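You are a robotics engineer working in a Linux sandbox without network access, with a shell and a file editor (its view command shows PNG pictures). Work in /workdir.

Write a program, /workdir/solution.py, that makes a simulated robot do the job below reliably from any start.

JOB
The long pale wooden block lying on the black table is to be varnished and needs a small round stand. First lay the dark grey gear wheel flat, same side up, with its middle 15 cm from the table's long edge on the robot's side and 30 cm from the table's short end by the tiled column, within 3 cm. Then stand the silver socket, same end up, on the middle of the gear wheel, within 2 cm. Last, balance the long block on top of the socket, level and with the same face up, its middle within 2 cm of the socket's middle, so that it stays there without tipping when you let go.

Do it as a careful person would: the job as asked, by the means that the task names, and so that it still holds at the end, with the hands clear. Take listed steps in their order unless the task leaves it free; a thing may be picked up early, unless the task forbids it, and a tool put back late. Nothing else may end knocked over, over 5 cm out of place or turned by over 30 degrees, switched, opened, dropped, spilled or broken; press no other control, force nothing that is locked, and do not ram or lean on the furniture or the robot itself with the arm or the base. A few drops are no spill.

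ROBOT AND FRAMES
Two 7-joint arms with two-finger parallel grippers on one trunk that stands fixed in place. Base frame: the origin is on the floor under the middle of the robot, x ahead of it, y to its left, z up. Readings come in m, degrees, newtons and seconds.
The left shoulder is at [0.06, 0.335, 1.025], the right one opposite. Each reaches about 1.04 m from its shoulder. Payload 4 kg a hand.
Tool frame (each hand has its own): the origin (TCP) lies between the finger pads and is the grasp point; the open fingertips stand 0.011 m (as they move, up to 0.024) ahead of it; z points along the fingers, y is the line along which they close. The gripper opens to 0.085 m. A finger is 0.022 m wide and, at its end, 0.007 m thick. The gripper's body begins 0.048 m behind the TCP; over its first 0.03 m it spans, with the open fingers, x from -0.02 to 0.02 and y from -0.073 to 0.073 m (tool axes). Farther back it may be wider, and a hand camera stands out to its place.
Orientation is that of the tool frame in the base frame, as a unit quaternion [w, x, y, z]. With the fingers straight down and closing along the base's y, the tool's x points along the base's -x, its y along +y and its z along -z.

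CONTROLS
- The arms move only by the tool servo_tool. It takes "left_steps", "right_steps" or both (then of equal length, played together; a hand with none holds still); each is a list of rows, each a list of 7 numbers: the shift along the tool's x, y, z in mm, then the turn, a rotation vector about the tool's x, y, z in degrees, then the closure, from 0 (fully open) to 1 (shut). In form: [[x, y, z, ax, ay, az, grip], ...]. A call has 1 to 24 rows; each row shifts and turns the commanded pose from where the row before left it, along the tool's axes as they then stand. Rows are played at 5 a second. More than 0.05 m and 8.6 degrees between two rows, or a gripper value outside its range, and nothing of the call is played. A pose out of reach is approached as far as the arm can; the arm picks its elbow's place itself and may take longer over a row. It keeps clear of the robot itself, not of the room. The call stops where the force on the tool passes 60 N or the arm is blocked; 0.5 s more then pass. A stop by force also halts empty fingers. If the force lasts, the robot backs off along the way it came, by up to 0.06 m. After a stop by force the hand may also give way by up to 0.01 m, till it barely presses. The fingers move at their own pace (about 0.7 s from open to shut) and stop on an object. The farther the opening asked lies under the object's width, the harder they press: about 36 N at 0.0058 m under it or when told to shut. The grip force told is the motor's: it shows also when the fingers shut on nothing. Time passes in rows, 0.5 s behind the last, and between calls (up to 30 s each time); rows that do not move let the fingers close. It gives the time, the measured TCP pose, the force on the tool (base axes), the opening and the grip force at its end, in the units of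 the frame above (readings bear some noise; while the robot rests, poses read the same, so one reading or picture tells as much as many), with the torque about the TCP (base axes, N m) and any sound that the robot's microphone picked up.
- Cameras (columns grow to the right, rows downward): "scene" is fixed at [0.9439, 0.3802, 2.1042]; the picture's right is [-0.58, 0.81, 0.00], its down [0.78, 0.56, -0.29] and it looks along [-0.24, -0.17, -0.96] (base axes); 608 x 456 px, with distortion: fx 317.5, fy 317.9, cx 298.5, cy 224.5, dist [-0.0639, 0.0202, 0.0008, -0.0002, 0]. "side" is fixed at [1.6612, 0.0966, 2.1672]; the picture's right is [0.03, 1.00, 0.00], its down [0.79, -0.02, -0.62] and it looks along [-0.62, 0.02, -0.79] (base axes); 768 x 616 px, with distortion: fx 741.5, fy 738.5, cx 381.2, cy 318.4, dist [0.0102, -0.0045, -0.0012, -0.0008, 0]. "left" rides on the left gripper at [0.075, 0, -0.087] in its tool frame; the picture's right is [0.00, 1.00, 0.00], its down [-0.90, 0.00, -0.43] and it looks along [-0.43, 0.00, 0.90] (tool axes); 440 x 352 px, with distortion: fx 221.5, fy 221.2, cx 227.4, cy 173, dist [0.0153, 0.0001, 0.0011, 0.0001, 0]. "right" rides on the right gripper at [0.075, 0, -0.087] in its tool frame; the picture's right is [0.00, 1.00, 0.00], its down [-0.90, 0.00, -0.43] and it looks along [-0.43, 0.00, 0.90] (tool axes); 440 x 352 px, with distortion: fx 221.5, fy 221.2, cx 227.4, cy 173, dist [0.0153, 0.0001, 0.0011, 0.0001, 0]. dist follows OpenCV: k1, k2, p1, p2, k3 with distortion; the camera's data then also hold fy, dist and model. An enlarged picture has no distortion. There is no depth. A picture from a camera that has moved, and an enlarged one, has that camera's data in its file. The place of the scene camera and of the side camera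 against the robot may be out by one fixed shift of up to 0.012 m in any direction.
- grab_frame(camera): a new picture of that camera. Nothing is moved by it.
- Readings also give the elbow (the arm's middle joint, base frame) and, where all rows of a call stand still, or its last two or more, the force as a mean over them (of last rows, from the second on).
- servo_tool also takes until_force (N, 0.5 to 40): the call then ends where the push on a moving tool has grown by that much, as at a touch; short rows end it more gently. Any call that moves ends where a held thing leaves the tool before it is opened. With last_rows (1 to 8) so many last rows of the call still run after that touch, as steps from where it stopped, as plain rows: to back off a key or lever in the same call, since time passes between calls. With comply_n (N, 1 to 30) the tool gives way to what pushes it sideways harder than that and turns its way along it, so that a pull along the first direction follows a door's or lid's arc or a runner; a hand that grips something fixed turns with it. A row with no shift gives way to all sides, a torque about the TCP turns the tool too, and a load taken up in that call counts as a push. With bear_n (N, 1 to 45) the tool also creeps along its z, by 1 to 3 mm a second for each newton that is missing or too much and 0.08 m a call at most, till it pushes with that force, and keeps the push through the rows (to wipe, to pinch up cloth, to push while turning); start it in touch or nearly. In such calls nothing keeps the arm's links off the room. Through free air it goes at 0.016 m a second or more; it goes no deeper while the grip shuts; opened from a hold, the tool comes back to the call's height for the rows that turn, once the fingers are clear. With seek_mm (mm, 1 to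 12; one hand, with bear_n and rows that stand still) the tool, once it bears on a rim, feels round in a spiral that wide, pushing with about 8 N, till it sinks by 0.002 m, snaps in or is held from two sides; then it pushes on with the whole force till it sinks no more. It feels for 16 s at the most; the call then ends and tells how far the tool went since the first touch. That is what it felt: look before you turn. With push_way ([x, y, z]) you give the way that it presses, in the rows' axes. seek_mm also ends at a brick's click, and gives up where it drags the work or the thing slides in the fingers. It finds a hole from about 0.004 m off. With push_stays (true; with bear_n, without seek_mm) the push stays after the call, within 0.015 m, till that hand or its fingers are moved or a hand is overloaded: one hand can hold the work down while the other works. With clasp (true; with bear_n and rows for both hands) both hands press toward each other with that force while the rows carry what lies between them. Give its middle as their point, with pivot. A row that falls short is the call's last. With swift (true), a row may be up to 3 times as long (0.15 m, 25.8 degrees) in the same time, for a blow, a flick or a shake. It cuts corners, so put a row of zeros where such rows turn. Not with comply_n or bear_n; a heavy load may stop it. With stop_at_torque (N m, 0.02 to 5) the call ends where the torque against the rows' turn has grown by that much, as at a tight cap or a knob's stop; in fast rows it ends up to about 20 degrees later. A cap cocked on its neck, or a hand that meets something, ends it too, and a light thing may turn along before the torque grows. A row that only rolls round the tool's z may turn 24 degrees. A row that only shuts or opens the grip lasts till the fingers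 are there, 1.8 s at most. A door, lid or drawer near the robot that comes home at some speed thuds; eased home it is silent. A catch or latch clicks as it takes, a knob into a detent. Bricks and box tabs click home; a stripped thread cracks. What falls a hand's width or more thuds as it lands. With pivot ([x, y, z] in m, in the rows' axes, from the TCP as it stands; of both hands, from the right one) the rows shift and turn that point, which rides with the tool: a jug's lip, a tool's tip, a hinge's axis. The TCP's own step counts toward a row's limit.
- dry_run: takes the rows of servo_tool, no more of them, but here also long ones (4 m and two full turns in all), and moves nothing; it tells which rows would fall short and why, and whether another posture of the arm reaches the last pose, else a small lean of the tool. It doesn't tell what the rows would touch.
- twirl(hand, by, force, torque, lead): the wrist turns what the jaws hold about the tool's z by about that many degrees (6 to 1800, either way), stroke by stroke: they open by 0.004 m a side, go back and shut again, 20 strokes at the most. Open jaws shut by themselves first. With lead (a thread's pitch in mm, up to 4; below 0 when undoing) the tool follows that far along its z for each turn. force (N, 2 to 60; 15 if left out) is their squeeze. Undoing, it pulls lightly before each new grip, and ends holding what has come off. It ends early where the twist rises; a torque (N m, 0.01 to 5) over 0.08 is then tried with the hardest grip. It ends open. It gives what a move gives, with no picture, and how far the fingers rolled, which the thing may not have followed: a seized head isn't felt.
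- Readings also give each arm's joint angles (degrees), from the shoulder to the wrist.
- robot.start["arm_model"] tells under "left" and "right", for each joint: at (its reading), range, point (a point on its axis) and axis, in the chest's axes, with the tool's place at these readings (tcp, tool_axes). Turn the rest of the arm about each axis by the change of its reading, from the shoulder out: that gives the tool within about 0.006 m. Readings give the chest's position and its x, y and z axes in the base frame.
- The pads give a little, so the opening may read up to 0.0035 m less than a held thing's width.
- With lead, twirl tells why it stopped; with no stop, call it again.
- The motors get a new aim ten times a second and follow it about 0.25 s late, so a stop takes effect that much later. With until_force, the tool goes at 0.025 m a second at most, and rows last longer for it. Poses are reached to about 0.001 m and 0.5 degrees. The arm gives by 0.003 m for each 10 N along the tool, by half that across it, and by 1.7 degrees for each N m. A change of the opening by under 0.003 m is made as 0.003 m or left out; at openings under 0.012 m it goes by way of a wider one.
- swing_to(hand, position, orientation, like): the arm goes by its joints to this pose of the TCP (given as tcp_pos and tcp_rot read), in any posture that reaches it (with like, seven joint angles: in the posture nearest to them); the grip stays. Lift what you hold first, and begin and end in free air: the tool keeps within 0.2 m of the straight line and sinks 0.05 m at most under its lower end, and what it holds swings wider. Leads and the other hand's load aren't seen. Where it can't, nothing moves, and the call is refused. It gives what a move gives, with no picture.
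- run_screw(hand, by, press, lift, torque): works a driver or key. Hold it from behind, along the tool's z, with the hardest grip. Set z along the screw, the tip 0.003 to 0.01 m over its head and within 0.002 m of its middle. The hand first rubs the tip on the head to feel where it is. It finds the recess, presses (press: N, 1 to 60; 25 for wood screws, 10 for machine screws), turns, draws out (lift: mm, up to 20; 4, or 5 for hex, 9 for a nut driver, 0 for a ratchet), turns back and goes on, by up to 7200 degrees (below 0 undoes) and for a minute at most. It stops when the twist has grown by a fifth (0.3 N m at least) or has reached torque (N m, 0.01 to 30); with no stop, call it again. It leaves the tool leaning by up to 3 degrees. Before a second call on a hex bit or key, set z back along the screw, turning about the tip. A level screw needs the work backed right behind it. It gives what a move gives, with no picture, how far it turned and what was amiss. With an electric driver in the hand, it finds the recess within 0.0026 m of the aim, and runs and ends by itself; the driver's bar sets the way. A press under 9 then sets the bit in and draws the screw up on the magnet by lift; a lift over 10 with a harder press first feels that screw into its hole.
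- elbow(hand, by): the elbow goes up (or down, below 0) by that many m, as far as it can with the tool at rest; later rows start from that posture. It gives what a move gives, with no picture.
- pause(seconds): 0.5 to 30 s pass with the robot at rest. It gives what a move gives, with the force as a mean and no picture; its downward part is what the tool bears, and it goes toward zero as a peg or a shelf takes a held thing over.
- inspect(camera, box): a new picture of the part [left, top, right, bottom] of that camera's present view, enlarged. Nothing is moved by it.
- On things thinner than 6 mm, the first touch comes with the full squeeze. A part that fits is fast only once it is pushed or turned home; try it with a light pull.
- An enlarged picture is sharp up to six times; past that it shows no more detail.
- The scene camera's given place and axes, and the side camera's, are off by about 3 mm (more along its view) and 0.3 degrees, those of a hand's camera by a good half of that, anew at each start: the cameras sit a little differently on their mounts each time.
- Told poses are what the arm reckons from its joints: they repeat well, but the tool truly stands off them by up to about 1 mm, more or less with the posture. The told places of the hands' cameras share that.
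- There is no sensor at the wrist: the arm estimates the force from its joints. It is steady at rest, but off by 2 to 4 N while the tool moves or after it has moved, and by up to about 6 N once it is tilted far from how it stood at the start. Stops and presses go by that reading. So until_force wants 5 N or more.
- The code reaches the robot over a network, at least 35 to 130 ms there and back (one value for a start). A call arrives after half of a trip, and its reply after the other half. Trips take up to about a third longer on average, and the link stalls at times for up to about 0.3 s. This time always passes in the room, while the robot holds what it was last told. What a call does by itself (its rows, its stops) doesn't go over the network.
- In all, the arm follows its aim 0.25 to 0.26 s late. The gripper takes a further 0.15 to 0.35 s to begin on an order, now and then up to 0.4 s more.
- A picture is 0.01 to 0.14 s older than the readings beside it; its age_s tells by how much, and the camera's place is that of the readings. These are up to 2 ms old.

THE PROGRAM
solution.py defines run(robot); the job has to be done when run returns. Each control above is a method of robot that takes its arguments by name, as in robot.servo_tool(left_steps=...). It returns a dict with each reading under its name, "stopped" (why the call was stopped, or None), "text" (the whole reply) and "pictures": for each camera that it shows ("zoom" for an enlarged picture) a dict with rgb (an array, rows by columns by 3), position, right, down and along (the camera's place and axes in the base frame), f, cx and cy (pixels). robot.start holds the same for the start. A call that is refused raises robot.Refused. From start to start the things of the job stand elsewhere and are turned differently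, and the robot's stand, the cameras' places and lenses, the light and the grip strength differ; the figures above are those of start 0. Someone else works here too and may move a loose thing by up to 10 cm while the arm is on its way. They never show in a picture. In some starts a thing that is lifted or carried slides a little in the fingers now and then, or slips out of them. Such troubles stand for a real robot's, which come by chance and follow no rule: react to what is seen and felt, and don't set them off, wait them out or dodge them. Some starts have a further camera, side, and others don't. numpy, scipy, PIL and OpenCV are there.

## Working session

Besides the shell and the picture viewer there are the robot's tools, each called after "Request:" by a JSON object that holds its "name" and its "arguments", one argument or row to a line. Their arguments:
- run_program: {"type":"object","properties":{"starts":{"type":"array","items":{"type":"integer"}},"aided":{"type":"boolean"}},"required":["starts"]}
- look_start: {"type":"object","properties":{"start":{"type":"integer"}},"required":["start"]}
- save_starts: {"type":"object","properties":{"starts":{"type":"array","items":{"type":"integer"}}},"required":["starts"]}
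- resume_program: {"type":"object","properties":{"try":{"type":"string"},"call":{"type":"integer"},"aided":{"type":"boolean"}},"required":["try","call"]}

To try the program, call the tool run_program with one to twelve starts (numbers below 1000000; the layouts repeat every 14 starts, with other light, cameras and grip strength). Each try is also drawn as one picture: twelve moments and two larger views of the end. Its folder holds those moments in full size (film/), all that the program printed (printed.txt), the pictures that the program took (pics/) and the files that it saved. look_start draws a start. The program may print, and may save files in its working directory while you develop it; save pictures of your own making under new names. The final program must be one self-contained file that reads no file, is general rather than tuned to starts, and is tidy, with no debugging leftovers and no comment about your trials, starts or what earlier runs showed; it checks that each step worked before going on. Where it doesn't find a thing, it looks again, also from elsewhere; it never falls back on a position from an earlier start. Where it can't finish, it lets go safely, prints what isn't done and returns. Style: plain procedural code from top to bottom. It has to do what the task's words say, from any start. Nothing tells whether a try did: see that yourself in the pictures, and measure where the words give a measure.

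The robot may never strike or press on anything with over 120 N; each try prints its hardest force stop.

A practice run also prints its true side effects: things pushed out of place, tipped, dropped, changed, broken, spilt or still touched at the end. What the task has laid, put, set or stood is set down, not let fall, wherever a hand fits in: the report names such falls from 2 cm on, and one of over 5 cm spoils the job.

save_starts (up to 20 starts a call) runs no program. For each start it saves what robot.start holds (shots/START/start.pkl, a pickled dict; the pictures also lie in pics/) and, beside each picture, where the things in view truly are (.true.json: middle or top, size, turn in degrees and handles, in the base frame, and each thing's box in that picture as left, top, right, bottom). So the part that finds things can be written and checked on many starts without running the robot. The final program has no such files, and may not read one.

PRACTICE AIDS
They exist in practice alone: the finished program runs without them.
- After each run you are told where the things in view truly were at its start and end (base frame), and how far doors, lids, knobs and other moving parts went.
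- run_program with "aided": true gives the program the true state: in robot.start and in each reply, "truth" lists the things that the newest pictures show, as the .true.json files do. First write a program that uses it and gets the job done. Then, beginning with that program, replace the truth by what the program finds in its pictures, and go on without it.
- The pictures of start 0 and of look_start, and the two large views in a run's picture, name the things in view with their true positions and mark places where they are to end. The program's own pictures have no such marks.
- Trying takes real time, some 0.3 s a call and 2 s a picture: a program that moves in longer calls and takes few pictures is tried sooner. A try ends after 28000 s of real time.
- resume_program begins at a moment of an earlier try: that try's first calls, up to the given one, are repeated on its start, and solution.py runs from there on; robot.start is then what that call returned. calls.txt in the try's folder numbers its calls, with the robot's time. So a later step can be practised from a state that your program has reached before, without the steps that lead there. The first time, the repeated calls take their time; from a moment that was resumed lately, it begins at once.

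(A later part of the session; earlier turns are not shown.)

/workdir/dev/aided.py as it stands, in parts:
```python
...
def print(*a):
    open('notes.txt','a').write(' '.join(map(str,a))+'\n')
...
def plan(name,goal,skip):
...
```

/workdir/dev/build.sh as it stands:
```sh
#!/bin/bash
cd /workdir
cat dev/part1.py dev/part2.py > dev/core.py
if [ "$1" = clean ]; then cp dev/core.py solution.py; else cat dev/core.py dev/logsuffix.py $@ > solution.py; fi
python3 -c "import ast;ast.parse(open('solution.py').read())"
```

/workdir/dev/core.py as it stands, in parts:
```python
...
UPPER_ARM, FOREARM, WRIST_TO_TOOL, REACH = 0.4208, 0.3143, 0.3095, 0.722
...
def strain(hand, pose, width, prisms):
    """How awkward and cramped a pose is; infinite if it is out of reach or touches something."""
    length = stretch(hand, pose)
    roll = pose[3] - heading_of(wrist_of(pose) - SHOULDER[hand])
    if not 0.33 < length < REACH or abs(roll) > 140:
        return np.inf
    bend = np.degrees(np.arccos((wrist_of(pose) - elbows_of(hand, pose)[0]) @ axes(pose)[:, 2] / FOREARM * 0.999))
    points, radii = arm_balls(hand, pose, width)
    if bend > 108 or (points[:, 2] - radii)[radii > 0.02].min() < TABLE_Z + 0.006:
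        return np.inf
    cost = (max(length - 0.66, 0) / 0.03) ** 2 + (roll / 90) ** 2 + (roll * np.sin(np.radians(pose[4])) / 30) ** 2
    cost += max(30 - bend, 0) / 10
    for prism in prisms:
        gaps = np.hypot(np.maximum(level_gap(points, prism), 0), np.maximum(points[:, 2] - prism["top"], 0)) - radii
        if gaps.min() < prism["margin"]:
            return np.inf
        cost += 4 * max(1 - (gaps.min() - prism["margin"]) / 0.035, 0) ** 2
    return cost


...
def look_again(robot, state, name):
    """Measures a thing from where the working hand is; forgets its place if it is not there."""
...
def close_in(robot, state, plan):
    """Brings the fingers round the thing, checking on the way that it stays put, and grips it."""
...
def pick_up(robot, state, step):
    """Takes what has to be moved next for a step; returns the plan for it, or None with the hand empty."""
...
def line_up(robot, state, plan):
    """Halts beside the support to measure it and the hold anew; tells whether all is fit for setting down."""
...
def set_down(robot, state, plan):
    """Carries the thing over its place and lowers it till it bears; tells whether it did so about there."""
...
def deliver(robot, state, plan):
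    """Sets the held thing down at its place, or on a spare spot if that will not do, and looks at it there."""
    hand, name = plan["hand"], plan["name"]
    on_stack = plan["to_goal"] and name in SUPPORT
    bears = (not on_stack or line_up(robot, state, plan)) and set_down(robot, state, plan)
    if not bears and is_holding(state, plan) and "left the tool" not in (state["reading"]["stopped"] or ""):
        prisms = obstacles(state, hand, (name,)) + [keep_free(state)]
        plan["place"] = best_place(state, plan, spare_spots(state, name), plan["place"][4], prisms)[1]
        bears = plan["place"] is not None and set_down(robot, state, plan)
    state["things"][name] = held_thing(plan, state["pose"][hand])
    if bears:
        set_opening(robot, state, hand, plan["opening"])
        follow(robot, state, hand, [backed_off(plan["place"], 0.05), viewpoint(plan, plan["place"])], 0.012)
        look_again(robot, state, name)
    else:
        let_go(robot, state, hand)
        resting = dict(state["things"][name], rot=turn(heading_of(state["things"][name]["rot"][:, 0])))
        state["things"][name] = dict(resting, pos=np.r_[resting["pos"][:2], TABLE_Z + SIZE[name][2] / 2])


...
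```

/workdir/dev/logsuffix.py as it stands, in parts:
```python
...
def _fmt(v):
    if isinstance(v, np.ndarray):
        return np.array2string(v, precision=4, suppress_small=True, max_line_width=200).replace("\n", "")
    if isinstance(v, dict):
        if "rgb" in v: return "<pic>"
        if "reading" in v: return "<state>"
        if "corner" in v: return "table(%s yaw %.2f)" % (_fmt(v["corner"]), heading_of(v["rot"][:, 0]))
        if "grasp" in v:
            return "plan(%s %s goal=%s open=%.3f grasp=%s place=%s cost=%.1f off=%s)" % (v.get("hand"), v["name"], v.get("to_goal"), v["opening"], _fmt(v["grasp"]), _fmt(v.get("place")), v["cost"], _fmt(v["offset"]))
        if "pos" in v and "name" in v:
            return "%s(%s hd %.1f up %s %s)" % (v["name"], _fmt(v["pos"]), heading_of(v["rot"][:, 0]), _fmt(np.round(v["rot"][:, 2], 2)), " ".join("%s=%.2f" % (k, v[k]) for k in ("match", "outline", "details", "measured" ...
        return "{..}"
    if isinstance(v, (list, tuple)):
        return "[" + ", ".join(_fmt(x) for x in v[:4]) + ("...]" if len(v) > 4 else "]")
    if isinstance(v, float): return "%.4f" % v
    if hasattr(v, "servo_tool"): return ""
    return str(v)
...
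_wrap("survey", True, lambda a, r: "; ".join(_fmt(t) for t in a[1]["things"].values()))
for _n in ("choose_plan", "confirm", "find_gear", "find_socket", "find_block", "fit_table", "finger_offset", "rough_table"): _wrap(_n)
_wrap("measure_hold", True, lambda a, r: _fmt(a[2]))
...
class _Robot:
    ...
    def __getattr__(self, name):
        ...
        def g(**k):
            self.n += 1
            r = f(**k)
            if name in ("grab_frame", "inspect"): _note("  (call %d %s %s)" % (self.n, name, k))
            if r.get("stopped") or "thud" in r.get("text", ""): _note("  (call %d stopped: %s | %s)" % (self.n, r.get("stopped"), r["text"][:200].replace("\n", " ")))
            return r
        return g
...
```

```bash
cd /workdir && cut -c1-330 runs/008_start84/notes.txt
```

```text
   0.0 - rough_table() = table([ 0.528 -0.436  0.8  ] yaw 0.00)  [0.7s]
   9.8 - follow(left, [[   0.3937    0.4       1.06   -180.        0.    ], [0.3937 0.4    1.06   0.     0.    ]], 0.0400) = None at [0.3941 0.3999 1.0598 0.3438 0.    ] w=0.0852 F=[-0.2, -0.2, 1.1] [0.0s]
  17.9 - follow(right, [[  0.4    -0.335   1.06  180.      0.   ], [ 0.4   -0.335  1.06   0.     0.   ]], 0.0400) = None at [ 0.4002 -0.3351  1.0598 -0.1149 -0.1149] w=0.0852 F=[0.7, -1.0, -0.8] [0.0s]
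  17.9 > find_table()
  17.9     (call 5 grab_frame {'camera': 'scene'})
  17.9   - fit_table(table([ 0.528 -0.436  0.8  ] yaw 0.00), 0.0030, 1.0000, [-1.5  -1.25 -1.   -0.75 -0.5  -0.25  0.    0.25  0.5   0.75  1.    1.25  1.5 ]) = table([ 0.5317 -0.4372  0.8   ] yaw 0.00)  [0.0s]
  17.9     (call 6 grab_frame {'camera': 'side'})
  17.9   - fit_table(table([ 0.528 -0.436  0.8  ] yaw 0.00), 0.0030, 1.0000, [-1.5  -1.25 -1.   -0.75 -0.5  -0.25  0.    0.25  0.5   0.75  1.    1.25  1.5 ]) = table([ 0.5418 -0.4358  0.8   ] yaw 0.00)  [0.1s]
  20.4   - follow(right, [[ 0.4002 -0.3351  1.0598 -0.1149 -0.1149], [ 0.5838 -0.2972  1.028   0.     10.    ], [ 0.5838 -0.2972  1.028   0.     10.    ]], 0.0350) = None at [ 0.5836 -0.2957  1.027   0.3226  9.9834] w=0.0852 F=[-0.1, -1.9, -1.9] [0.0s]
  20.4     (call 8 grab_frame {'camera': 'right'})
  20.4   - finger_offset([ 0.5836 -0.2957  1.027 ], [[ 0.9848  0.0056  0.1734] [ 0.0063 -1.     -0.0035] [ 0.1734  0.0045 -0.9848]]) = [-0.      0.0005 -0.    ]  [0.0s]
  20.4   - fit_table(table([ 0.5317 -0.4372  0.8   ] yaw 0.00), 0.0015, 0.3000, [0.0000]) = table([ 0.5364 -0.4276  0.8   ] yaw 0.00)  [0.0s]
  20.4 < find_table() = True  [0.2s]
  20.4 > survey()
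  21.3   - follow(right, [[ 0.5836 -0.2957  1.027   0.3226  9.9834]]) = None at [ 0.5832 -0.2959  1.0274  0.3324 10.0979] w=0.0852 F=[-0.2, -2.0, -1.9] [0.0s]
  23.1   - follow(right, [[ 0.4   -0.335  1.06   0.     0.   ]], 0.0400) = None at [ 0.3998 -0.3356  1.0611 -0.3435  0.1139] w=0.0852 F=[-0.7, -2.5, -1.2] [0.0s]
  23.1     (call 11 grab_frame {'camera': 'scene'})
  23.1   - find_block([0.7989 0.1674 0.8   ], 0.5500) = block([0.5826 0.234  0.825 ] hd 87.4 up [0. 0. 1.] match=0.94 outline=0.94 details=0.86)  [0.2s]
  23.1     (call 12 inspect {'camera': 'scene', 'box': [138, 216, 333, 362]})
  23.1   - find_gear([ 0.6764 -0.0076  0.8   ], 0.1700) = None  [0.1s]
  23.1     (call 13 inspect {'camera': 'scene', 'box': [155, 299, 361, 454]})
  23.1   - find_gear([ 0.9264 -0.0076  0.8   ], 0.1700) = None  [0.1s]
  23.1     (call 14 inspect {'camera': 'scene', 'box': [41, 242, 240, 391]})
  23.1   - find_gear([ 0.6764 -0.2876  0.8   ], 0.1700) = gear([ 0.5944 -0.3048  0.813 ] hd 7.0 up [0. 0. 1.] match=0.91 outline=1.00 details=1.00)  [0.1s]
  23.1     (call 15 inspect {'camera': 'scene', 'box': [138, 216, 333, 362]})
  23.1   - find_socket([ 0.6764 -0.0076  0.8   ], 0.1700) = socket([0.7911 0.0866 0.819 ] hd 0.0 up [0. 0. 1.] match=0.96 outline=0.95 details=0.99)  [0.1s]
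  23.1 < survey() = None block([0.5826 0.234  0.825 ] hd 87.4 up [0. 0. 1.] match=0.94 outline=0.94 details=0.86); gear([ 0.5944 -0.3048  0.813 ] hd 7.0 up [0. 0. 1.] match=0.91 outline=1.00 details=1.00); socket([0.7911 0.0866 0.819 ] hd 0.0 up [0. 0. 1.] match=0.96 outline=0.95 details=0.99); sander([0.9289 0.1574 0.8175] hd 8
  23.1 > pick_up(gear)
  23.1   - choose_plan(gear) = plan(right gear goal=True open=0.085 grasp=[ 0.5946 -0.3048  0.8183  0.      5.    ] place=[ 0.6866 -0.1276  0.8183 10.      5.    ] cost=0.1 off=[-0.0006  0.      0.0052])  [0.3s]
  27.1   - follow(right, [[ 0.3998 -0.3356  1.0611 -0.3435  0.1139], [ 0.5858 -0.3048  0.98    0.      5.    ], [ 0.5858 -0.3048  0.9179  0.      5.    ]], 0.0350) = None at [ 0.5856 -0.3024  0.9167  0.4581  4.5857] w=0.0852 F=[0.7, -1.9, 0.2] [0.0s]
  27.1   > look_again(gear)
  27.1       (call 17 grab_frame {'camera': 'right'})
  27.1     - finger_offset([ 0.5856 -0.3024  0.9167], [[ 0.9968  0.008   0.08  ] [ 0.008  -1.      0.0003] [ 0.08    0.0003 -0.9968]]) = [-0.      0.0006 -0.    ]  [0.0s]
  27.1       (call 18 inspect {'camera': 'right', 'box': [143, 86, 319, 227]})
  27.1     - find_gear([ 0.5944 -0.3048  0.813 ], 0.0300) = gear([ 0.5934 -0.3062  0.813 ] hd 7.1 up [0. 0. 1.] match=0.91 outline=1.00 details=0.99)  [0.0s]
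  27.1   < look_again() = True  [0.1s]
  27.1   - choose_plan(gear) = plan(right gear goal=True open=0.085 grasp=[ 0.5935 -0.3062  0.8183  0.      5.    ] place=[ 0.6866 -0.1276  0.8183 10.      5.    ] cost=0.1 off=[-0.0006  0.      0.0052])  [0.3s]
  27.1   > close_in(plan(right gear goal=True open=0.085 grasp=[ 0.5935 -0.3062  0.8183  0.      5.    ] place=[ 0.6866 -0.1276  0.8183 10.      5.    ] cost=0.1 off=[-0.0006  0.      0.0052]))
  29.0     - follow(right, [[ 0.5891 -0.3062  0.8681  0.      5.    ]], 0.0150) = None at [ 0.5891 -0.307   0.8679 -0.1194  4.9294] w=0.0852 F=[-0.8, -1.3, 0.6] [0.0s]
  29.0       (call 20 grab_frame {'camera': 'right'})
  29.0     - finger_offset([ 0.5891 -0.307   0.8679], [[ 0.9963 -0.0021  0.0859] [-0.0019 -1.     -0.0021] [ 0.0859  0.0019 -0.9963]]) = [ 0.      0.0006 -0.    ]  [0.0s]
  29.0       settle gear([ 0.5862 -0.3042  0.813 ] hd 8.7 up [0. 0. 1.] match=0.05 outline=0.23 details=0.18 measured=1.00)
  29.0     - confirm(gear([ 0.5934 -0.3062  0.813 ] hd 7.1 up [0. 0. 1.] match=0.91 outline=1.00 details=0.99 measured=1.00), 0.0100) = None  [0.0s]
  30.5     - follow(right, [[ 0.5857 -0.307   0.9078 -0.1194  4.9294], [ 0.5848 -0.3062  0.9179  0.      5.    ]], 0.0150) = None at [ 0.5841 -0.3066  0.9186 -0.0987  5.2725] w=0.0852 F=[0.0, -2.5, -2.6] [0.0s]
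  30.5   < close_in() = False  [0.0s]
  30.5   > look_again(gear)
  30.5       (call 22 grab_frame {'camera': 'right'})
  30.5     - finger_offset([ 0.5841 -0.3066  0.9186], [[ 0.9958 -0.0017  0.0919] [-0.0023 -1.      0.0059] [ 0.0919 -0.0061 -0.9958]]) = [0.     0.0003 0.    ]  [0.0s]
  30.5       (call 23 inspect {'camera': 'right', 'box': [141, 87, 316, 227]})
  30.5     - find_gear([ 0.5934 -0.3062  0.813 ], 0.0300) = None  [0.0s]
  30.5     - find_gear([ 0.5934 -0.3062  0.813 ], 0.1400) = gear([ 0.6263 -0.3685  0.813 ] hd -1.7 up [0. 0. 1.] match=0.64 outline=0.95 details=0.93)  [0.1s]
  30.5   < look_again() = True  [0.1s]
  30.5   - choose_plan(gear) = plan(right gear goal=True open=0.085 grasp=[ 0.6266 -0.3685  0.8191  0.     10.    ] place=[ 0.6867 -0.1276  0.8191 10.     10.    ] cost=0.4 off=[-0.0013  0.      0.0059])  [0.3s]
  32.8   - follow(right, [[ 0.5841 -0.3066  0.98   -0.0987  5.2725], [ 0.6092 -0.3685  0.98    0.     10.    ], [ 0.6092 -0.3685  0.9176  0.     10.    ]], 0.0350) = None at [ 0.6104 -0.3685  0.9178  0.2185  9.8697] w=0.0852 F=[0.7, -1.5, -1.0] [0.0s]
  32.8   > look_again(gear)
  32.8       (call 25 grab_frame {'camera': 'right'})
  32.8     - finger_offset([ 0.6104 -0.3685  0.9178], [[ 0.9852  0.0038  0.1714] [ 0.0042 -1.     -0.0016] [ 0.1714  0.0023 -0.9852]]) = [-0.  0. -0.]  [0.0s]
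  32.8       (call 26 inspect {'camera': 'right', 'box': [141, 89, 315, 228]})
  32.8     - find_gear([ 0.6263 -0.3685  0.813 ], 0.0300) = gear([ 0.6252 -0.3677  0.813 ] hd -1.6 up [0. 0. 1.] match=0.60 outline=1.00 details=0.98)  [0.0s]
  32.8   < look_again() = True  [0.1s]
  32.8   - choose_plan(gear) = plan(right gear goal=True open=0.085 grasp=[ 0.6255 -0.3677  0.8191  0.     10.    ] place=[ 0.6867 -0.1276  0.8191 10.     10.    ] cost=0.3 off=[-0.0013  0.      0.0059])  [0.3s]
  32.8   > close_in(plan(right gear goal=True open=0.085 grasp=[ 0.6255 -0.3677  0.8191  0.     10.    ] place=[ 0.6867 -0.1276  0.8191 10.     10.    ] cost=0.3 off=[-0.0013  0.      0.0059]))
  34.7     - follow(right, [[ 0.6168 -0.3677  0.8683  0.     10.    ]], 0.0150) = None at [ 0.6164 -0.3672  0.8668  0.2187  9.7555] w=0.0852 F=[0.5, -2.9, -0.7] [0.0s]
  34.7       (call 28 grab_frame {'camera': 'right'})
  34.7     - finger_offset([ 0.6164 -0.3672  0.8668], [[ 0.9855  0.0038  0.1695] [ 0.0042 -1.     -0.0017] [ 0.1694  0.0023 -0.9855]]) = [-0.      0.0004 -0.    ]  [0.0s]
  34.7       settle gear([ 0.6251 -0.3676  0.813 ] hd -1.6 up [0. 0. 1.] match=0.91 outline=0.89 details=0.93 measured=1.00)
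  34.7     - confirm(gear([ 0.6252 -0.3677  0.813 ] hd -1.6 up [0. 0. 1.] match=0.60 outline=1.00 details=0.98 measured=1.00), 0.0100) = gear([ 0.6251 -0.3676  0.813 ] hd -1.6 up [0. 0. 1.] match=0.91 outline=0.89 details=0.93 measured=1.00)  [0.0s]
  37.4     - follow(right, [[ 0.6254 -0.3676  0.8191  0.     10.    ]], 0.0050) = None at [ 0.626  -0.3678  0.8195 -0.1039 10.2124] w=0.0852 F=[0.5, -0.8, 0.4] [0.0s]
  37.4       (call 30 grab_frame {'camera': 'right'})
  37.4     - finger_offset([ 0.626  -0.3678  0.8195], [[ 0.9842 -0.0018  0.1773] [-0.0022 -1.      0.0018] [ 0.1773 -0.0022 -0.9842]]) = [0.     0.0003 0.    ]  [0.0s]
  37.4       settle gear([ 0.6241 -0.3678  0.813 ] hd -0.5 up [0. 0. 1.] match=0.82 outline=0.63 details=0.90 measured=1.00)
  37.4     - confirm(gear([ 0.6251 -0.3676  0.813 ] hd -1.6 up [0. 0. 1.] match=0.91 outline=0.89 details=0.93 measured=1.00), 0.0120) = gear([ 0.6241 -0.3678  0.813 ] hd -0.5 up [0. 0. 1.] match=0.82 outline=0.63 details=0.90 measured=1.00)  [0.0s]
  39.6     - set_opening(right, 0.0000) = None w=0.0795 [0.0s]
  39.6   < close_in() = True  [0.1s]
  39.6 < pick_up() = plan(right gear goal=True open=0.085 grasp=[ 0.6255 -0.3677  0.8191  0.     10.    ] place=[ 0.6867 -0.1276  0.8191 10.     10.    ] cost=0.3 off=[-0.0013  0.      0.0059])  [1.6s]
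  39.6 > deliver(plan(right gear goal=True open=0.085 grasp=[ 0.6255 -0.3677  0.8191  0.     10.    ] place=[ 0.6867 -0.1276  0.8191 10.     10.    ] cost=0.3 off=[-0.0013  0.      0.0059]))
  39.6   > set_down(plan(right gear goal=True open=0.085 grasp=[ 0.6255 -0.3677  0.8191  0.     10.    ] place=[ 0.6867 -0.1276  0.8191 10.     10.    ] cost=0.3 off=[-0.0013  0.      0.0059]))
  43.5     - follow(right, [[ 0.6259 -0.368   0.8391 -0.2181 10.2122] [ 0.6335 -0.3529  0.8391  0.4705 10.1979] [ 0.6411 -0.3379  0.8391  1.1591 10.1836] [ 0.6487 -0.3228  0.8391  1.8478 10.1693] [ 0.6563 -0.3078  0.8391  2.5364 10.155 ] [ 0.6593 -0.2898  0.8391  3.2827 10.1395] [ 0.6624 -0.2718  0.8391  4.0291 10.124 ] [ 0.6654
  43.5       (call 33 stopped: stopped in row 22 (right hand): the force on the tool changed by as much as was asked; the commanded pose now lies on the row's line, as far along as the tool got | time_s: 48.5 left_tcp_pos: [0.3941, 0.3999, 1.0598] left_tcp_rot: [0.0, 1.0, 0.001, 0.0] left_wrist_force: [0.0, 0.1, -0.8] left_torqu
  48.5     - follow(right, [[ 0.6867 -0.1276  0.8111 10.     10.    ]], 0.0012) = stopped in row 22 (right hand): the force on the tool changed by as much as was asked; the commanded pose now lies on the row's line, as far along as the tool got at [ 0.6873 -0.1272  0.8194  9.9042 10.0189] w=0.0795 F=[-1.1, -1.4, -2.8] [0.0s]
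  48.5   < set_down() = True  [0.4s]
  49.7   - set_opening(right, 0.0850) = None w=0.0852 [0.0s]
  52.3   - follow(right, [[ 0.6781 -0.1291  0.8683 10.     10.    ], [ 0.6696 -0.1306  0.9176 10.     10.    ]], 0.0120) = None at [ 0.6697 -0.1311  0.9171 10.3806  9.8082] w=0.0852 F=[1.2, -1.8, -2.0] [0.0s]
  52.3   > look_again(gear)
  52.3       (call 36 grab_frame {'camera': 'right'})
  52.3     - finger_offset([ 0.6697 -0.1311  0.9171], [[ 0.9693  0.1802  0.1671] [ 0.1771 -0.9836  0.0332] [ 0.1704 -0.0026 -0.9854]]) = [-0.0001  0.0004  0.    ]  [0.0s]
  52.3       (call 37 inspect {'camera': 'right', 'box': [140, 87, 315, 227]})
  52.3     - find_gear([ 0.687  -0.1272  0.8133], 0.0300) = gear([ 0.6871 -0.1267  0.813 ] hd 8.2 up [0. 0. 1.] match=0.85 outline=1.00 details=0.99)  [0.0s]
  52.3   < look_again() = True  [0.1s]
  52.3 < deliver() = None  [0.5s]
  52.3 > survey()
  53.7   - follow(right, [[ 0.6697 -0.1311  0.98   10.3806  9.8082]]) = None at [ 0.6695 -0.1307  0.9805 10.3806  9.8082] w=0.0852 F=[2.1, -1.8, -1.9] [0.0s]
  56.2   - follow(right, [[ 0.4   -0.335  1.06   0.     0.   ]], 0.0400) = None at [ 0.3995 -0.3342  1.061  -0.2292  0.0005] w=0.0852 F=[-0.1, -1.0, -1.2] [0.0s]
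  56.2     (call 40 grab_frame {'camera': 'scene'})
  56.2     fit block([0.5827 0.234  0.825 ] hd 87.4 up [0. 0. 1.] match=0.94 outline=0.94 details=0.87)
  56.2   - confirm(block([0.5826 0.234  0.825 ] hd 87.4 up [0. 0. 1.] match=0.94 outline=0.94 details=0.86), 0.0150) = block([0.5827 0.234  0.825 ] hd 87.4 up [0. 0. 1.] match=0.94 outline=0.94 details=0.87)  [0.0s]
  56.2     (call 41 inspect {'camera': 'scene', 'box': [124, 251, 266, 357]})
  56.2     settle gear([ 0.689  -0.1247  0.813 ] hd 8.2 up [0. 0. 1.] match=0.94 outline=1.00 details=0.96 measured=1.00)
  56.2   - confirm(gear([ 0.6871 -0.1267  0.813 ] hd 8.2 up [0. 0. 1.] match=0.85 outline=1.00 details=0.99 measured=1.00), 0.0150) = gear([ 0.689  -0.1247  0.813 ] hd 8.2 up [0. 0. 1.] match=0.94 outline=1.00 details=0.96 measured=1.00)  [0.0s]
  56.2     (call 42 inspect {'camera': 'scene', 'box': [205, 264, 349, 372]})
  56.2     settle socket([0.7912 0.0867 0.819 ] hd 0.0 up [0. 0. 1.] match=0.96 outline=0.95 details=0.99)
  56.2   - confirm(socket([0.7911 0.0866 0.819 ] hd 0.0 up [0. 0. 1.] match=0.96 outline=0.95 details=0.99), 0.0150) = socket([0.7912 0.0867 0.819 ] hd 0.0 up [0. 0. 1.] match=0.96 outline=0.95 details=0.99)  [0.0s]
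  56.2 < survey() = None sander([0.9289 0.1574 0.8175] hd 88.0 up [0. 0. 1.] match=0.96); block([0.5826 0.234  0.825 ] hd 87.4 up [0. 0. 1.] match=0.94 outline=0.94 details=0.86); gear([ 0.6871 -0.1267  0.813 ] hd 8.2 up [0. 0. 1.] match=0.85 outline=1.00 details=0.99 measured=1.00); socket([0.7911 0.0866 0.819 ] hd 0.0 up [0. 0
  56.2 > pick_up(socket)
  56.2   - choose_plan(socket) = plan(left socket goal=True open=0.068 grasp=[  0.7879   0.0878   0.8306 -20.      25.    ] place=[  0.6842  -0.125    0.8566 -30.      25.    ] cost=1.0 off=[-0.0018 -0.      0.012 ])  [0.4s]
  61.1   - follow(left, [[0.3941 0.3999 1.0598 0.3438 0.    ], [  0.7482   0.1022   0.98   -20.      25.    ], [  0.7482   0.1022   0.9212 -20.      25.    ]], 0.0350) = None at [  0.7481   0.1019   0.9214 -20.1975  25.2363] w=0.0684 F=[0.4, -0.5, -1.4] [0.0s]
  61.1   > look_again(socket)
  61.1       (call 44 grab_frame {'camera': 'left'})
  61.1       (call 45 inspect {'camera': 'left', 'box': [143, 89, 311, 224]})
  61.1     - find_socket([0.7911 0.0866 0.819 ], 0.0300) = socket([0.7904 0.0841 0.819 ] hd 0.0 up [0. 0. 1.] match=0.83 outline=0.99 details=0.92)  [0.0s]
  61.1   < look_again() = True  [0.0s]
  61.1   - choose_plan(socket) = plan(left socket goal=True open=0.068 grasp=[  0.7871   0.0853   0.8306 -20.      25.    ] place=[  0.6842  -0.125    0.8566 -30.      25.    ] cost=1.0 off=[-0.0018 -0.      0.012 ])  [0.4s]
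  61.1   > close_in(plan(left socket goal=True open=0.068 grasp=[  0.7871   0.0853   0.8306 -20.      25.    ] place=[  0.6842  -0.125    0.8566 -30.      25.    ] cost=1.0 off=[-0.0018 -0.      0.012 ]))
  63.1     - follow(left, [[  0.7673   0.0925   0.8759 -20.      25.    ]], 0.0150) = None at [  0.7676   0.0932   0.8758 -19.6483  24.9316] w=0.0684 F=[-0.6, -0.2, -1.5] [0.0s]
< truncated lines 116-124 >
.... 0. 1.] match=0.72 outline=0.80 details=0.90 measured=1.00)  [0.0s]
  68.1     - set_opening(left, 0.0000) = None w=0.0384 [0.0s]
  68.1   < close_in() = True  [0.1s]
  68.1 < pick_up() = plan(left socket goal=True open=0.068 grasp=[  0.7871   0.0853   0.8306 -20.      25.    ] place=[  0.6842  -0.125    0.8566 -30.      25.    ] cost=1.0 off=[-0.0018 -0.      0.012 ])  [0.9s]
  68.1 > deliver(plan(left socket goal=True open=0.068 grasp=[  0.7871   0.0853   0.8306 -20.      25.    ] place=[  0.6842  -0.125    0.8566 -30.      25.    ] cost=1.0 off=[-0.0018 -0.      0.012 ]))
  68.1   > line_up(plan(left socket goal=True open=0.068 grasp=[  0.7871   0.0853   0.8306 -20.      25.    ] place=[  0.6842  -0.125    0.8566 -30.      25.    ] cost=1.0 off=[-0.0018 -0.      0.012 ]))
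  71.4     - follow(left, [[  0.7867   0.0856   0.8506 -20.2718  24.8622] [  0.7739   0.072    0.8506 -21.3202  24.8771] [  0.7611   0.0584   0.8506 -22.3686  24.8919] [  0.7482   0.0448   0.8506 -23.4169  24.9068] [  0.7354   0.0312   0.8506 -24.4653  24.9216] [  0.7226   0.0175   0.8506 -25.5137  24.9365] [  0.7098   0.0039   
  71.4     > look_again(gear)
  71.4         (call 54 grab_frame {'camera': 'left'})
  71.4         (call 55 inspect {'camera': 'left', 'box': [215, 60, 421, 226]})
  71.4       - find_gear([ 0.6871 -0.1267  0.813 ], 0.0300) = gear([ 0.6896 -0.125   0.813 ] hd 8.3 up [0. 0. 1.] match=0.84 outline=0.99 details=0.99)  [0.0s]
  71.4     < look_again() = True  [0.0s]
  71.4       (call 56 grab_frame {'camera': 'left'})
  71.4       (call 57 inspect {'camera': 'left', 'box': [127, 140, 330, 303]})
  71.4     > measure_hold(plan(left socket goal=True open=0.068 grasp=[  0.7871   0.0853   0.8306 -20.      25.    ] place=[  0.6842  -0.125    0.8566 -30.      25.    ] cost=1.0 off=[-0.0018 -0.      0.012 ]))
  71.4         fit socket([ 0.6801 -0.0406  0.8607] hd -9.6 up [ 0. -0.  1.] match=0.60 outline=0.99 details=0.94)
  71.4         fit socket([ 0.6801 -0.0406  0.8607] hd -9.6 up [ 0. -0.  1.] match=0.69 outline=0.99 details=0.94)
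  71.4         fit socket([ 0.679  -0.04    0.8581] hd -9.6 up [ 0. -0.  1.] match=0.61 outline=0.97 details=0.92)
  71.4         fit socket([ 0.6742 -0.0388  0.8454] hd -9.6 up [ 0. -0.  1.] match=0.56 outline=0.76 details=0.75)
  71.4         fit socket([ 0.6736 -0.0364  0.8418] hd -9.6 up [ 0. -0.  1.] match=0.61 outline=0.84 details=0.80)
  71.4     < measure_hold() = True plan(left socket goal=True open=0.068 grasp=[  0.7871   0.0853   0.8306 -20.      25.    ] place=[  0.6842  -0.125    0.8566 -30.      25.    ] cost=1.0 off=[-0.0027 -0.      0.0161]) [0.1s]
  71.4   < line_up() = True  [0.5s]
  71.4   > set_down(plan(left socket goal=True open=0.068 grasp=[  0.7871   0.0853   0.8306 -20.      25.    ] place=[  0.6859  -0.1228   0.8608 -30.      25.    ] cost=1.0 off=[-0.0027 -0.      0.0161]))
  74.5     - follow(left, [[  0.6758  -0.0393   0.8765 -29.5737  24.9925] [  0.6808  -0.0211   0.8765 -29.6405  24.9937] [  0.6817  -0.038    0.8808 -29.7004  24.9947] [  0.6825  -0.055    0.8808 -29.7603  24.9958] [  0.6833  -0.0719   0.8808 -29.8203  24.9968] [  0.6842  -0.0889   0.8808 -29.8802  24.9979] [  0.685   -0.1059   
  74.5       (call 59 stopped: stopped in row 23 (left hand): the force on the tool changed by as much as was asked; the commanded pose now lies on the row's line, as far along as the tool got | time_s: 79.9 left_tcp_pos: [0.6858, -0.1235, 0.8575] left_tcp_rot: [0.055, 0.943, -0.253, 0.21] left_wrist_force: [-2.2, 0.3, 1.2] left
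  79.9     - follow(left, [[  0.6859  -0.1228   0.8528 -30.      25.    ]], 0.0012) = stopped in row 23 (left hand): the force on the tool changed by as much as was asked; the commanded pose now lies on the row's line, as far along as the tool got at [  0.6858  -0.1235   0.8575 -30.0045  25.0702] w=0.0384 F=[-2.2, 0.3, 1.2] [0.0
  79.9   < set_down() = True  [0.3s]
  81.1   - set_opening(left, 0.0680) = None w=0.0687 [0.0s]
  83.7   - follow(left, [[  0.6676  -0.1123   0.9061 -30.      25.    ], [  0.6493  -0.1017   0.9514 -30.      25.    ]], 0.0120) = None at [  0.6498  -0.1008   0.9515 -30.148   25.3476] w=0.0687 F=[0.2, 0.3, -3.6] [0.0s]
  83.7   > look_again(socket)
  83.7       (call 62 grab_frame {'camera': 'left'})
  83.7       (call 63 inspect {'camera': 'left', 'box': [147, 90, 310, 221]})
  83.7     - find_socket([ 0.6896 -0.1257  0.8417], 0.0300) = socket([ 0.6892 -0.1246  0.845 ] hd 0.0 up [0. 0. 1.] match=0.68 outline=0.93 details=0.89)  [0.0s]
  83.7   < look_again() = True  [0.0s]
  83.7 < deliver() = None  [0.8s]
  83.7 > survey()
  84.7   - follow(left, [[  0.6498  -0.1008   0.98   -30.148   25.3476]]) = None at [  0.6492  -0.1014   0.9792 -30.1191  24.9556] w=0.0687 F=[-0.1, 1.1, -0.3] [0.0s]
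  88.4   - follow(left, [[0.3937 0.4    1.06   0.     0.    ]], 0.0400) = None at [ 0.395   0.402   1.0599 -0.2306  0.3447] w=0.0852 F=[0.7, -2.4, 0.1] [0.0s]
  88.4     (call 66 grab_frame {'camera': 'scene'})
  88.4     fit block([0.5827 0.2341 0.825 ] hd 87.4 up [0. 0. 1.] match=0.94 outline=0.94 details=0.85)
  88.4   - confirm(block([0.5826 0.234  0.825 ] hd 87.4 up [0. 0. 1.] match=0.94 outline=0.94 details=0.86), 0.0150) = block([0.5827 0.2341 0.825 ] hd 87.4 up [0. 0. 1.] match=0.94 outline=0.94 details=0.85)  [0.0s]
  88.4     (call 67 inspect {'camera': 'scene', 'box': [124, 251, 267, 358]})
  88.4     settle gear([ 0.6891 -0.1246  0.813 ] hd 8.1 up [0. 0. 1.] match=0.84 outline=1.00 details=0.62 measured=1.00)
  88.4   - confirm(gear([ 0.6896 -0.125   0.813 ] hd 8.3 up [0. 0. 1.] match=0.84 outline=0.99 details=0.99 measured=1.00), 0.0150) = gear([ 0.6891 -0.1246  0.813 ] hd 8.1 up [0. 0. 1.] match=0.84 outline=1.00 details=0.62 measured=1.00)  [0.0s]
  88.4     (call 68 inspect {'camera': 'scene', 'box': [120, 249, 266, 358]})
  88.4     settle socket([ 0.6897 -0.1225  0.845 ] hd 0.0 up [0. 0. 1.] match=0.77 outline=0.91 details=0.95 measured=1.00)
  88.4   - confirm(socket([ 0.6892 -0.1246  0.845 ] hd 0.0 up [0. 0. 1.] match=0.68 outline=0.93 details=0.89 measured=1.00), 0.0150) = socket([ 0.6897 -0.1225  0.845 ] hd 0.0 up [0. 0. 1.] match=0.77 outline=0.91 details=0.95 measured=1.00)  [0.0s]
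  88.4 < survey() = None sander([0.9289 0.1574 0.8175] hd 88.0 up [0. 0. 1.] match=0.96); block([0.5826 0.234  0.825 ] hd 87.4 up [0. 0. 1.] match=0.94 outline=0.94 details=0.86); gear([ 0.6896 -0.125   0.813 ] hd 8.3 up [0. 0. 1.] match=0.84 outline=0.99 details=0.99 measured=1.00); socket([ 0.6892 -0.1246  0.845 ] hd 0.0 up [0
  88.4 > pick_up(block)
  88.4   - choose_plan(block) = plan(right block goal=True open=0.085 grasp=[ 0.5826  0.2322  0.8381 87.3795 25.    ] place=[ 0.6876 -0.1255  0.9021 30.     25.    ] cost=3.1 off=[-0.0039  0.      0.0126])  [0.2s]
  93.4   - follow(right, [[ 0.3995 -0.3342  1.061  -0.2292  0.0005], [ 0.5799  0.1743  1.0097 87.3795 25.    ], [ 0.5799  0.1743  1.0097 87.3795 25.    ]], 0.0350) = None at [ 0.5807  0.1746  1.0098 87.5836 24.9092] w=0.0852 F=[-0.7, -3.0, -1.9] [0.0s]
  93.4   > look_again(block)
  93.4       (call 70 grab_frame {'camera': 'right'})
  93.4     - finger_offset([0.5807 0.1746 1.0098], [[ 0.0379  0.9991  0.0185] [ 0.9062 -0.0422  0.4208] [ 0.4212  0.0008 -0.907 ]]) = [-0.001  0.    -0.   ]  [0.0s]
  93.4     - find_block([0.5826 0.234  0.825 ], 0.1400) = block([0.5816 0.2337 0.825 ] hd 88.0 up [0. 0. 1.] match=0.92 outline=0.97 details=0.94)  [0.2s]
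  93.4   < look_again() = True  [0.2s]
  93.4   - choose_plan(block) = plan(right block goal=True open=0.085 grasp=[ 0.5815  0.232   0.8381 87.9866 25.    ] place=[ 0.6876 -0.1255  0.9021 30.     25.    ] cost=3.2 off=[-0.0039 -0.      0.0126])  [0.2s]
  93.4   > close_in(plan(right block goal=True open=0.085 grasp=[ 0.5815  0.232   0.8381 87.9866 25.    ] place=[ 0.6876 -0.1255  0.9021 30.     25.    ] cost=3.2 off=[-0.0039 -0.      0.0126]))
  96.0     - follow(right, [[ 0.5803  0.1982  0.9106 87.9866 25.    ]], 0.0150) = None at [ 0.5801  0.1982  0.9096 87.5028 24.9263] w=0.0852 F=[0.2, -2.6, -0.6] [0.0s]
  96.0       (call 72 grab_frame {'camera': 'right'})
  96.0     - finger_offset([0.5801 0.1982 0.9096], [[ 0.0393  0.9991  0.0188] [ 0.906  -0.0436  0.421 ] [ 0.4215  0.0005 -0.9069]]) = [-0.0011  0.     -0.    ]  [0.0s]
  96.0       fit block([0.5819 0.2356 0.825 ] hd 88.4 up [0. 0. 1.] match=0.92 outline=0.95 details=0.48 measured=1.00)
  96.0     - confirm(block([0.5816 0.2337 0.825 ] hd 88.0 up [0. 0. 1.] match=0.92 outline=0.97 details=0.94 measured=1.00), 0.0100) = block([0.5819 0.2356 0.825 ] hd 88.4 up [0. 0. 1.] match=0.92 outline=0.95 details=0.48 measured=1.00)  [0.0s]
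  99.9     - follow(right, [[ 0.5818  0.2338  0.8381 87.9866 25.    ]], 0.0050) = None at [ 0.5809  0.233   0.8384 88.0126 24.9253] w=0.0852 F=[-0.2, -2.9, -0.8] [0.0s]
  99.9       (call 74 grab_frame {'camera': 'right'})
  99.9     - finger_offset([0.5809 0.233  0.8384], [[ 0.0316  0.9994  0.0142] [ 0.9063 -0.0347  0.4212] [ 0.4214 -0.0004 -0.9069]]) = [-0.0013  0.      0.    ]  [0.0s]
  99.9       fit block([0.5826 0.2356 0.825 ] hd 89.0 up [0. 0. 1.] match=0.92 outline=0.78 details=0.00 measured=1.00)
  99.9     - confirm(block([0.5819 0.2356 0.825 ] hd 88.4 up [0. 0. 1.] match=0.92 outline=0.95 details=0.48 measured=1.00), 0.0120) = block([0.5826 0.2356 0.825 ] hd 89.0 up [0. 0. 1.] match=0.92 outline=0.78 details=0.00 measured=1.00)  [0.0s]
 101.9     - set_opening(right, 0.0000) = None w=0.0600 [0.0s]
 101.9   < close_in() = True  [0.1s]
 101.9 < pick_up() = plan(right block goal=True open=0.085 grasp=[ 0.5815  0.232   0.8381 87.9866 25.    ] place=[ 0.6876 -0.1255  0.9021 30.     25.    ] cost=3.2 off=[-0.0039 -0.      0.0126])  [0.8s]
 101.9 > deliver(plan(right block goal=True open=0.085 grasp=[ 0.5815  0.232   0.8381 87.9866 25.    ] place=[ 0.6876 -0.1255  0.9021 30.     25.    ] cost=3.2 off=[-0.0039 -0.      0.0126]))
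 101.9   > line_up(plan(right block goal=True open=0.085 grasp=[ 0.5815  0.232   0.8381 87.9866 25.    ] place=[ 0.6876 -0.1255  0.9021 30.     25.    ] cost=3.2 off=[-0.0039 -0.      0.0126]))
 107.3     - follow(right, [[ 0.581   0.2335  0.8583 88.2513 24.9087] [ 0.5866  0.2161  0.8583 84.9545 24.9138] [ 0.5921  0.1987  0.8583 81.6577 24.919 ] [ 0.5977  0.1813  0.8583 78.361  24.9242] [ 0.6032  0.1639  0.8582 75.0642 24.9293] [ 0.6088  0.1465  0.8582 71.7674 24.9345] [ 0.6143  0.1291  0.8582 68.4707 24.9397] [ 0.6199
 107.3     > look_again(socket)
 107.3         (call 77 grab_frame {'camera': 'right'})
 107.3         (call 78 inspect {'camera': 'right', 'box': [246, 69, 440, 224]})
 107.3       - find_socket([ 0.6892 -0.1246  0.845 ], 0.0300) = socket([ 0.6892 -0.1268  0.845 ] hd 0.0 up [0. 0. 1.] match=0.82 outline=1.00 details=0.96)  [0.0s]
 107.3     < look_again() = True  [0.0s]
 107.3       (call 79 grab_frame {'camera': 'right'})
 107.3     > measure_hold(plan(right block goal=True open=0.085 grasp=[ 0.5815  0.232   0.8381 87.9866 25.    ] place=[ 0.6876 -0.1255  0.9021 30.     25.    ] cost=3.2 off=[-0.0039 -0.      0.0126]))
 107.3         fit block([ 0.5967 -0.064   0.9113] hd 30.1 up [-0.01 -0.01  1.  ] outline=0.84 details=0.00)
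 107.3         fit block([ 0.5967 -0.064   0.9113] hd 30.1 up [-0.01 -0.01  1.  ] outline=0.84 details=0.00)
 107.3         fit block([ 0.5967 -0.064   0.9113] hd 30.1 up [-0.01 -0.01  1.  ] outline=0.84 details=0.00)
 107.3         fit block([ 0.5967 -0.064   0.9112] hd 30.1 up [-0.01 -0.01  1.  ] outline=0.84 details=0.00)
 107.3         fit block([ 0.5963 -0.0632  0.9079] hd 31.5 up [0.06 0.03 1.  ] outline=0.53 details=0.00)
 107.3     < measure_hold() = True plan(right block goal=True open=0.085 grasp=[ 0.5815  0.232   0.8381 87.9866 25.    ] place=[ 0.6876 -0.1255  0.9021 30.     25.    ] cost=3.2 off=[-0.0028  0.      0.0103]) [0.1s]
 107.3   < line_up() = True  [0.5s]
 107.3   > set_down(plan(right block goal=True open=0.085 grasp=[ 0.5815  0.232   0.8381 87.9866 25.    ] place=[ 0.6876 -0.1277  0.8996 30.     25.    ] cost=3.2 off=[-0.0028  0.      0.0103]))
 109.9     - follow(right, [[ 0.5949 -0.0645  0.9218 30.0767 25.1572] [ 0.6104 -0.075   0.9218 30.0639 25.131 ] [ 0.6258 -0.0856  0.9196 30.0511 25.1048] [ 0.6413 -0.0961  0.9196 30.0383 25.0786] [ 0.6567 -0.1067  0.9196 30.0256 25.0524] [ 0.6722 -0.1172  0.9196 30.0128 25.0262] [ 0.6876 -0.1277  0.9196 30.     25.    ]], 0.0210
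 109.9       (call 81 stopped: stopped in row 18 (right hand): the force on the tool changed by as much as was asked; the commanded pose now lies on the row's line, as far along as the tool got | time_s: 114.1 left_tcp_pos: [0.3957, 0.4011, 1.0595] left_tcp_rot: [0.003, 1.0, -0.003, -0.001] left_wrist_force: [0.6, 0.1, -0.6] lef
 114.1     - follow(right, [[ 0.6876 -0.1277  0.8916 30.     25.    ]], 0.0012) = stopped in row 18 (right hand): the force on the tool changed by as much as was asked; the commanded pose now lies on the row's line, as far along as the tool got at [ 0.6875 -0.1277  0.9026 29.8805 24.8367] w=0.0600 F=[0.4, -3.7, -2.8] [0.0s]
 114.1   < set_down() = True  [0.3s]
 115.2   - set_opening(right, 0.0850) = None w=0.0852 [0.0s]
 118.8   - follow(right, [[ 0.6693 -0.1383  0.9449 30.     25.    ], [ 0.6374 -0.1567  1.0712 30.     25.    ]], 0.0120) = None at [ 0.6365 -0.1569  1.0716 30.3576 25.0743] w=0.0852 F=[-0.2, -3.2, -2.0] [0.0s]
 118.8   > look_again(block)
 118.8       (call 84 grab_frame {'camera': 'right'})
 118.8     - finger_offset([ 0.6365 -0.1569  1.0716], [[ 0.7807  0.5054  0.3675] [ 0.4592 -0.8629  0.2111] [ 0.4238  0.0039 -0.9058]]) = [-0.0001  0.0002 -0.    ]  [0.0s]
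 118.8     - find_block([ 0.689  -0.1268  0.892 ], 0.1400) = block([ 0.6893 -0.1267  0.889 ] hd 29.8 up [0. 0. 1.] match=0.85 outline=0.96 details=0.48)  [0.2s]
 118.8   < look_again() = True  [0.2s]
 118.8 < deliver() = None  [1.0s]
 118.8 > survey()
 119.9   - follow(right, [[ 0.6365 -0.1569  1.0716 30.3576 25.0743]]) = None at [ 0.6364 -0.1568  1.0707 30.3816 25.1035] w=0.0852 F=[0.2, -3.1, -1.6] [0.0s]
 122.8   - follow(right, [[ 0.4   -0.335  1.06   0.     0.   ]], 0.0400) = None at [ 0.3995 -0.3346  1.0596  0.0001  0.1146] w=0.0852 F=[0.2, -2.1, -1.4] [0.0s]
 122.8     (call 87 grab_frame {'camera': 'scene'})
 122.8     fit block([ 0.6884 -0.1259  0.889 ] hd 30.1 up [0. 0. 1.] match=0.85 outline=0.95 details=0.91 measured=1.00)
 122.8   - confirm(block([ 0.6893 -0.1267  0.889 ] hd 29.8 up [0. 0. 1.] match=0.85 outline=0.96 details=0.48 measured=1.00), 0.0150) = block([ 0.6884 -0.1259  0.889 ] hd 30.1 up [0. 0. 1.] match=0.85 outline=0.95 details=0.91 measured=1.00)  [0.0s]
 122.8 < survey() = None sander([0.9289 0.1574 0.8175] hd 88.0 up [0. 0. 1.] match=0.96); gear([ 0.6896 -0.125   0.813 ] hd 8.3 up [0. 0. 1.] match=0.84 outline=0.99 details=0.99 measured=1.00); socket([ 0.6892 -0.1268  0.845 ] hd 0.0 up [0. 0. 1.] match=0.82 outline=1.00 details=0.96 measured=1.00); block([ 0.6893 -0.1267  0.88
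```

View /workdir/runs/008_start84/film.png

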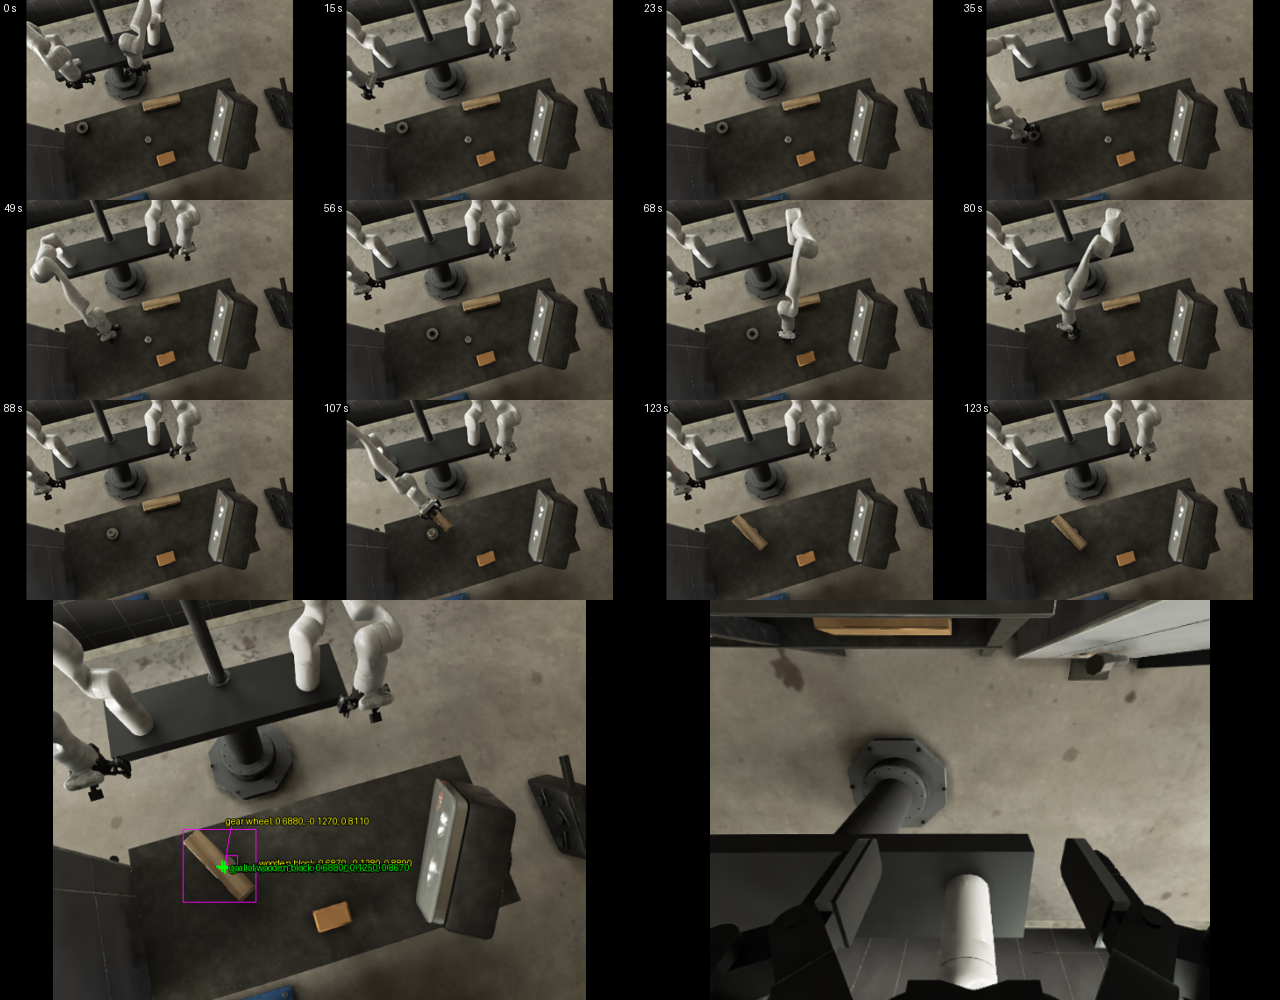

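```bash
cd /workdir && python3 - <<'EOF'
s=open('dev/logsuffix.py').read()
s=s.replace('''    if isinstance(v, np.ndarray):
''','''    if isinstance(v, np.ndarray) and v.ndim == 2 and v.shape[1] == 5:
        return "route%d %s..%s zmax %.3f zmin %.3f" % (len(v), _fmt(v[0]), _fmt(v[-1]), v[:, 2].max(), v[:, 2].min())
    if isinstance(v, str): return v.split(";")[0][-60:]
    if isinstance(v, np.ndarray):
''')
s=s.replace('''return np.array2string(v, precision=4, suppress_small=True, max_line_width=200).replace("\\n", "")''','''return "[" + " ".join(("%.4f" % x if abs(x) < 2 else "%.1f" % x).rstrip("0") for x in v.ravel()) + "]"''')
s=s.replace('''r["text"][:200].replace("\\n", " ")''','''" ".join(l for l in r["text"].split("\\n") if "thud" in l or "sound" in l)''')
s=s.replace('''"fit_table", "finger_offset", "rough_table"''','''"fit_table", "rough_table"''')
open('dev/logsuffix.py','w').write(s)
EOF
dev/build.sh
cat > dev/chk.py <<'EOF'
"""summarises runs: python3 dev/chk.py 009"""
import sys,glob,re
for R in sorted(glob.glob('/workdir/runs/%s_*'%sys.argv[1]),key=lambda s:int(s.split('start')[-1].split('_')[0])):
    try: L=open(R+'/notes.txt').read().split('\n')
    except: continue
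    ev=[]
    for l in L:
        t=l[:6].strip(); b=l[7:].strip()
        if b.startswith('< close_in() = False'): ev.append(t+' close_in!')
        if b.startswith('< pick_up() = None'): ev.append(t+' pick_up!')
        if b.startswith('< pick_up() = plan'): ev.append(' '.join(b.split('plan(')[1].split()[:3]).replace('goal=True','').replace('goal=False','SPARE'))
        if b.startswith('< line_up() = False'): ev.append(t+' line_up!')
        if b.startswith('< set_down() = False'): ev.append(t+' set_down!')
        if b.startswith('< look_again() = False'): ev.append(t+' lost!')
        if b.startswith('> search_with'): ev.append(t+' search')
        if 'left the tool' in b and b.startswith('(call'): ev.append(t+' SLIP')
        if 'blocked' in b and b.startswith('(call'): ev.append(t+' BLOCKED')
        if 'thud' in b and b.startswith('(call'): ev.append(t+' THUD')
        if b.startswith('- follow') and 'out of reach' in b: ev.append(t+' REACH')
        if 'Traceback' in b: ev.append('CRASH')
    print(R.split('/')[-1], '|'.join(ev))
EOF
```

```text
(no output)
```

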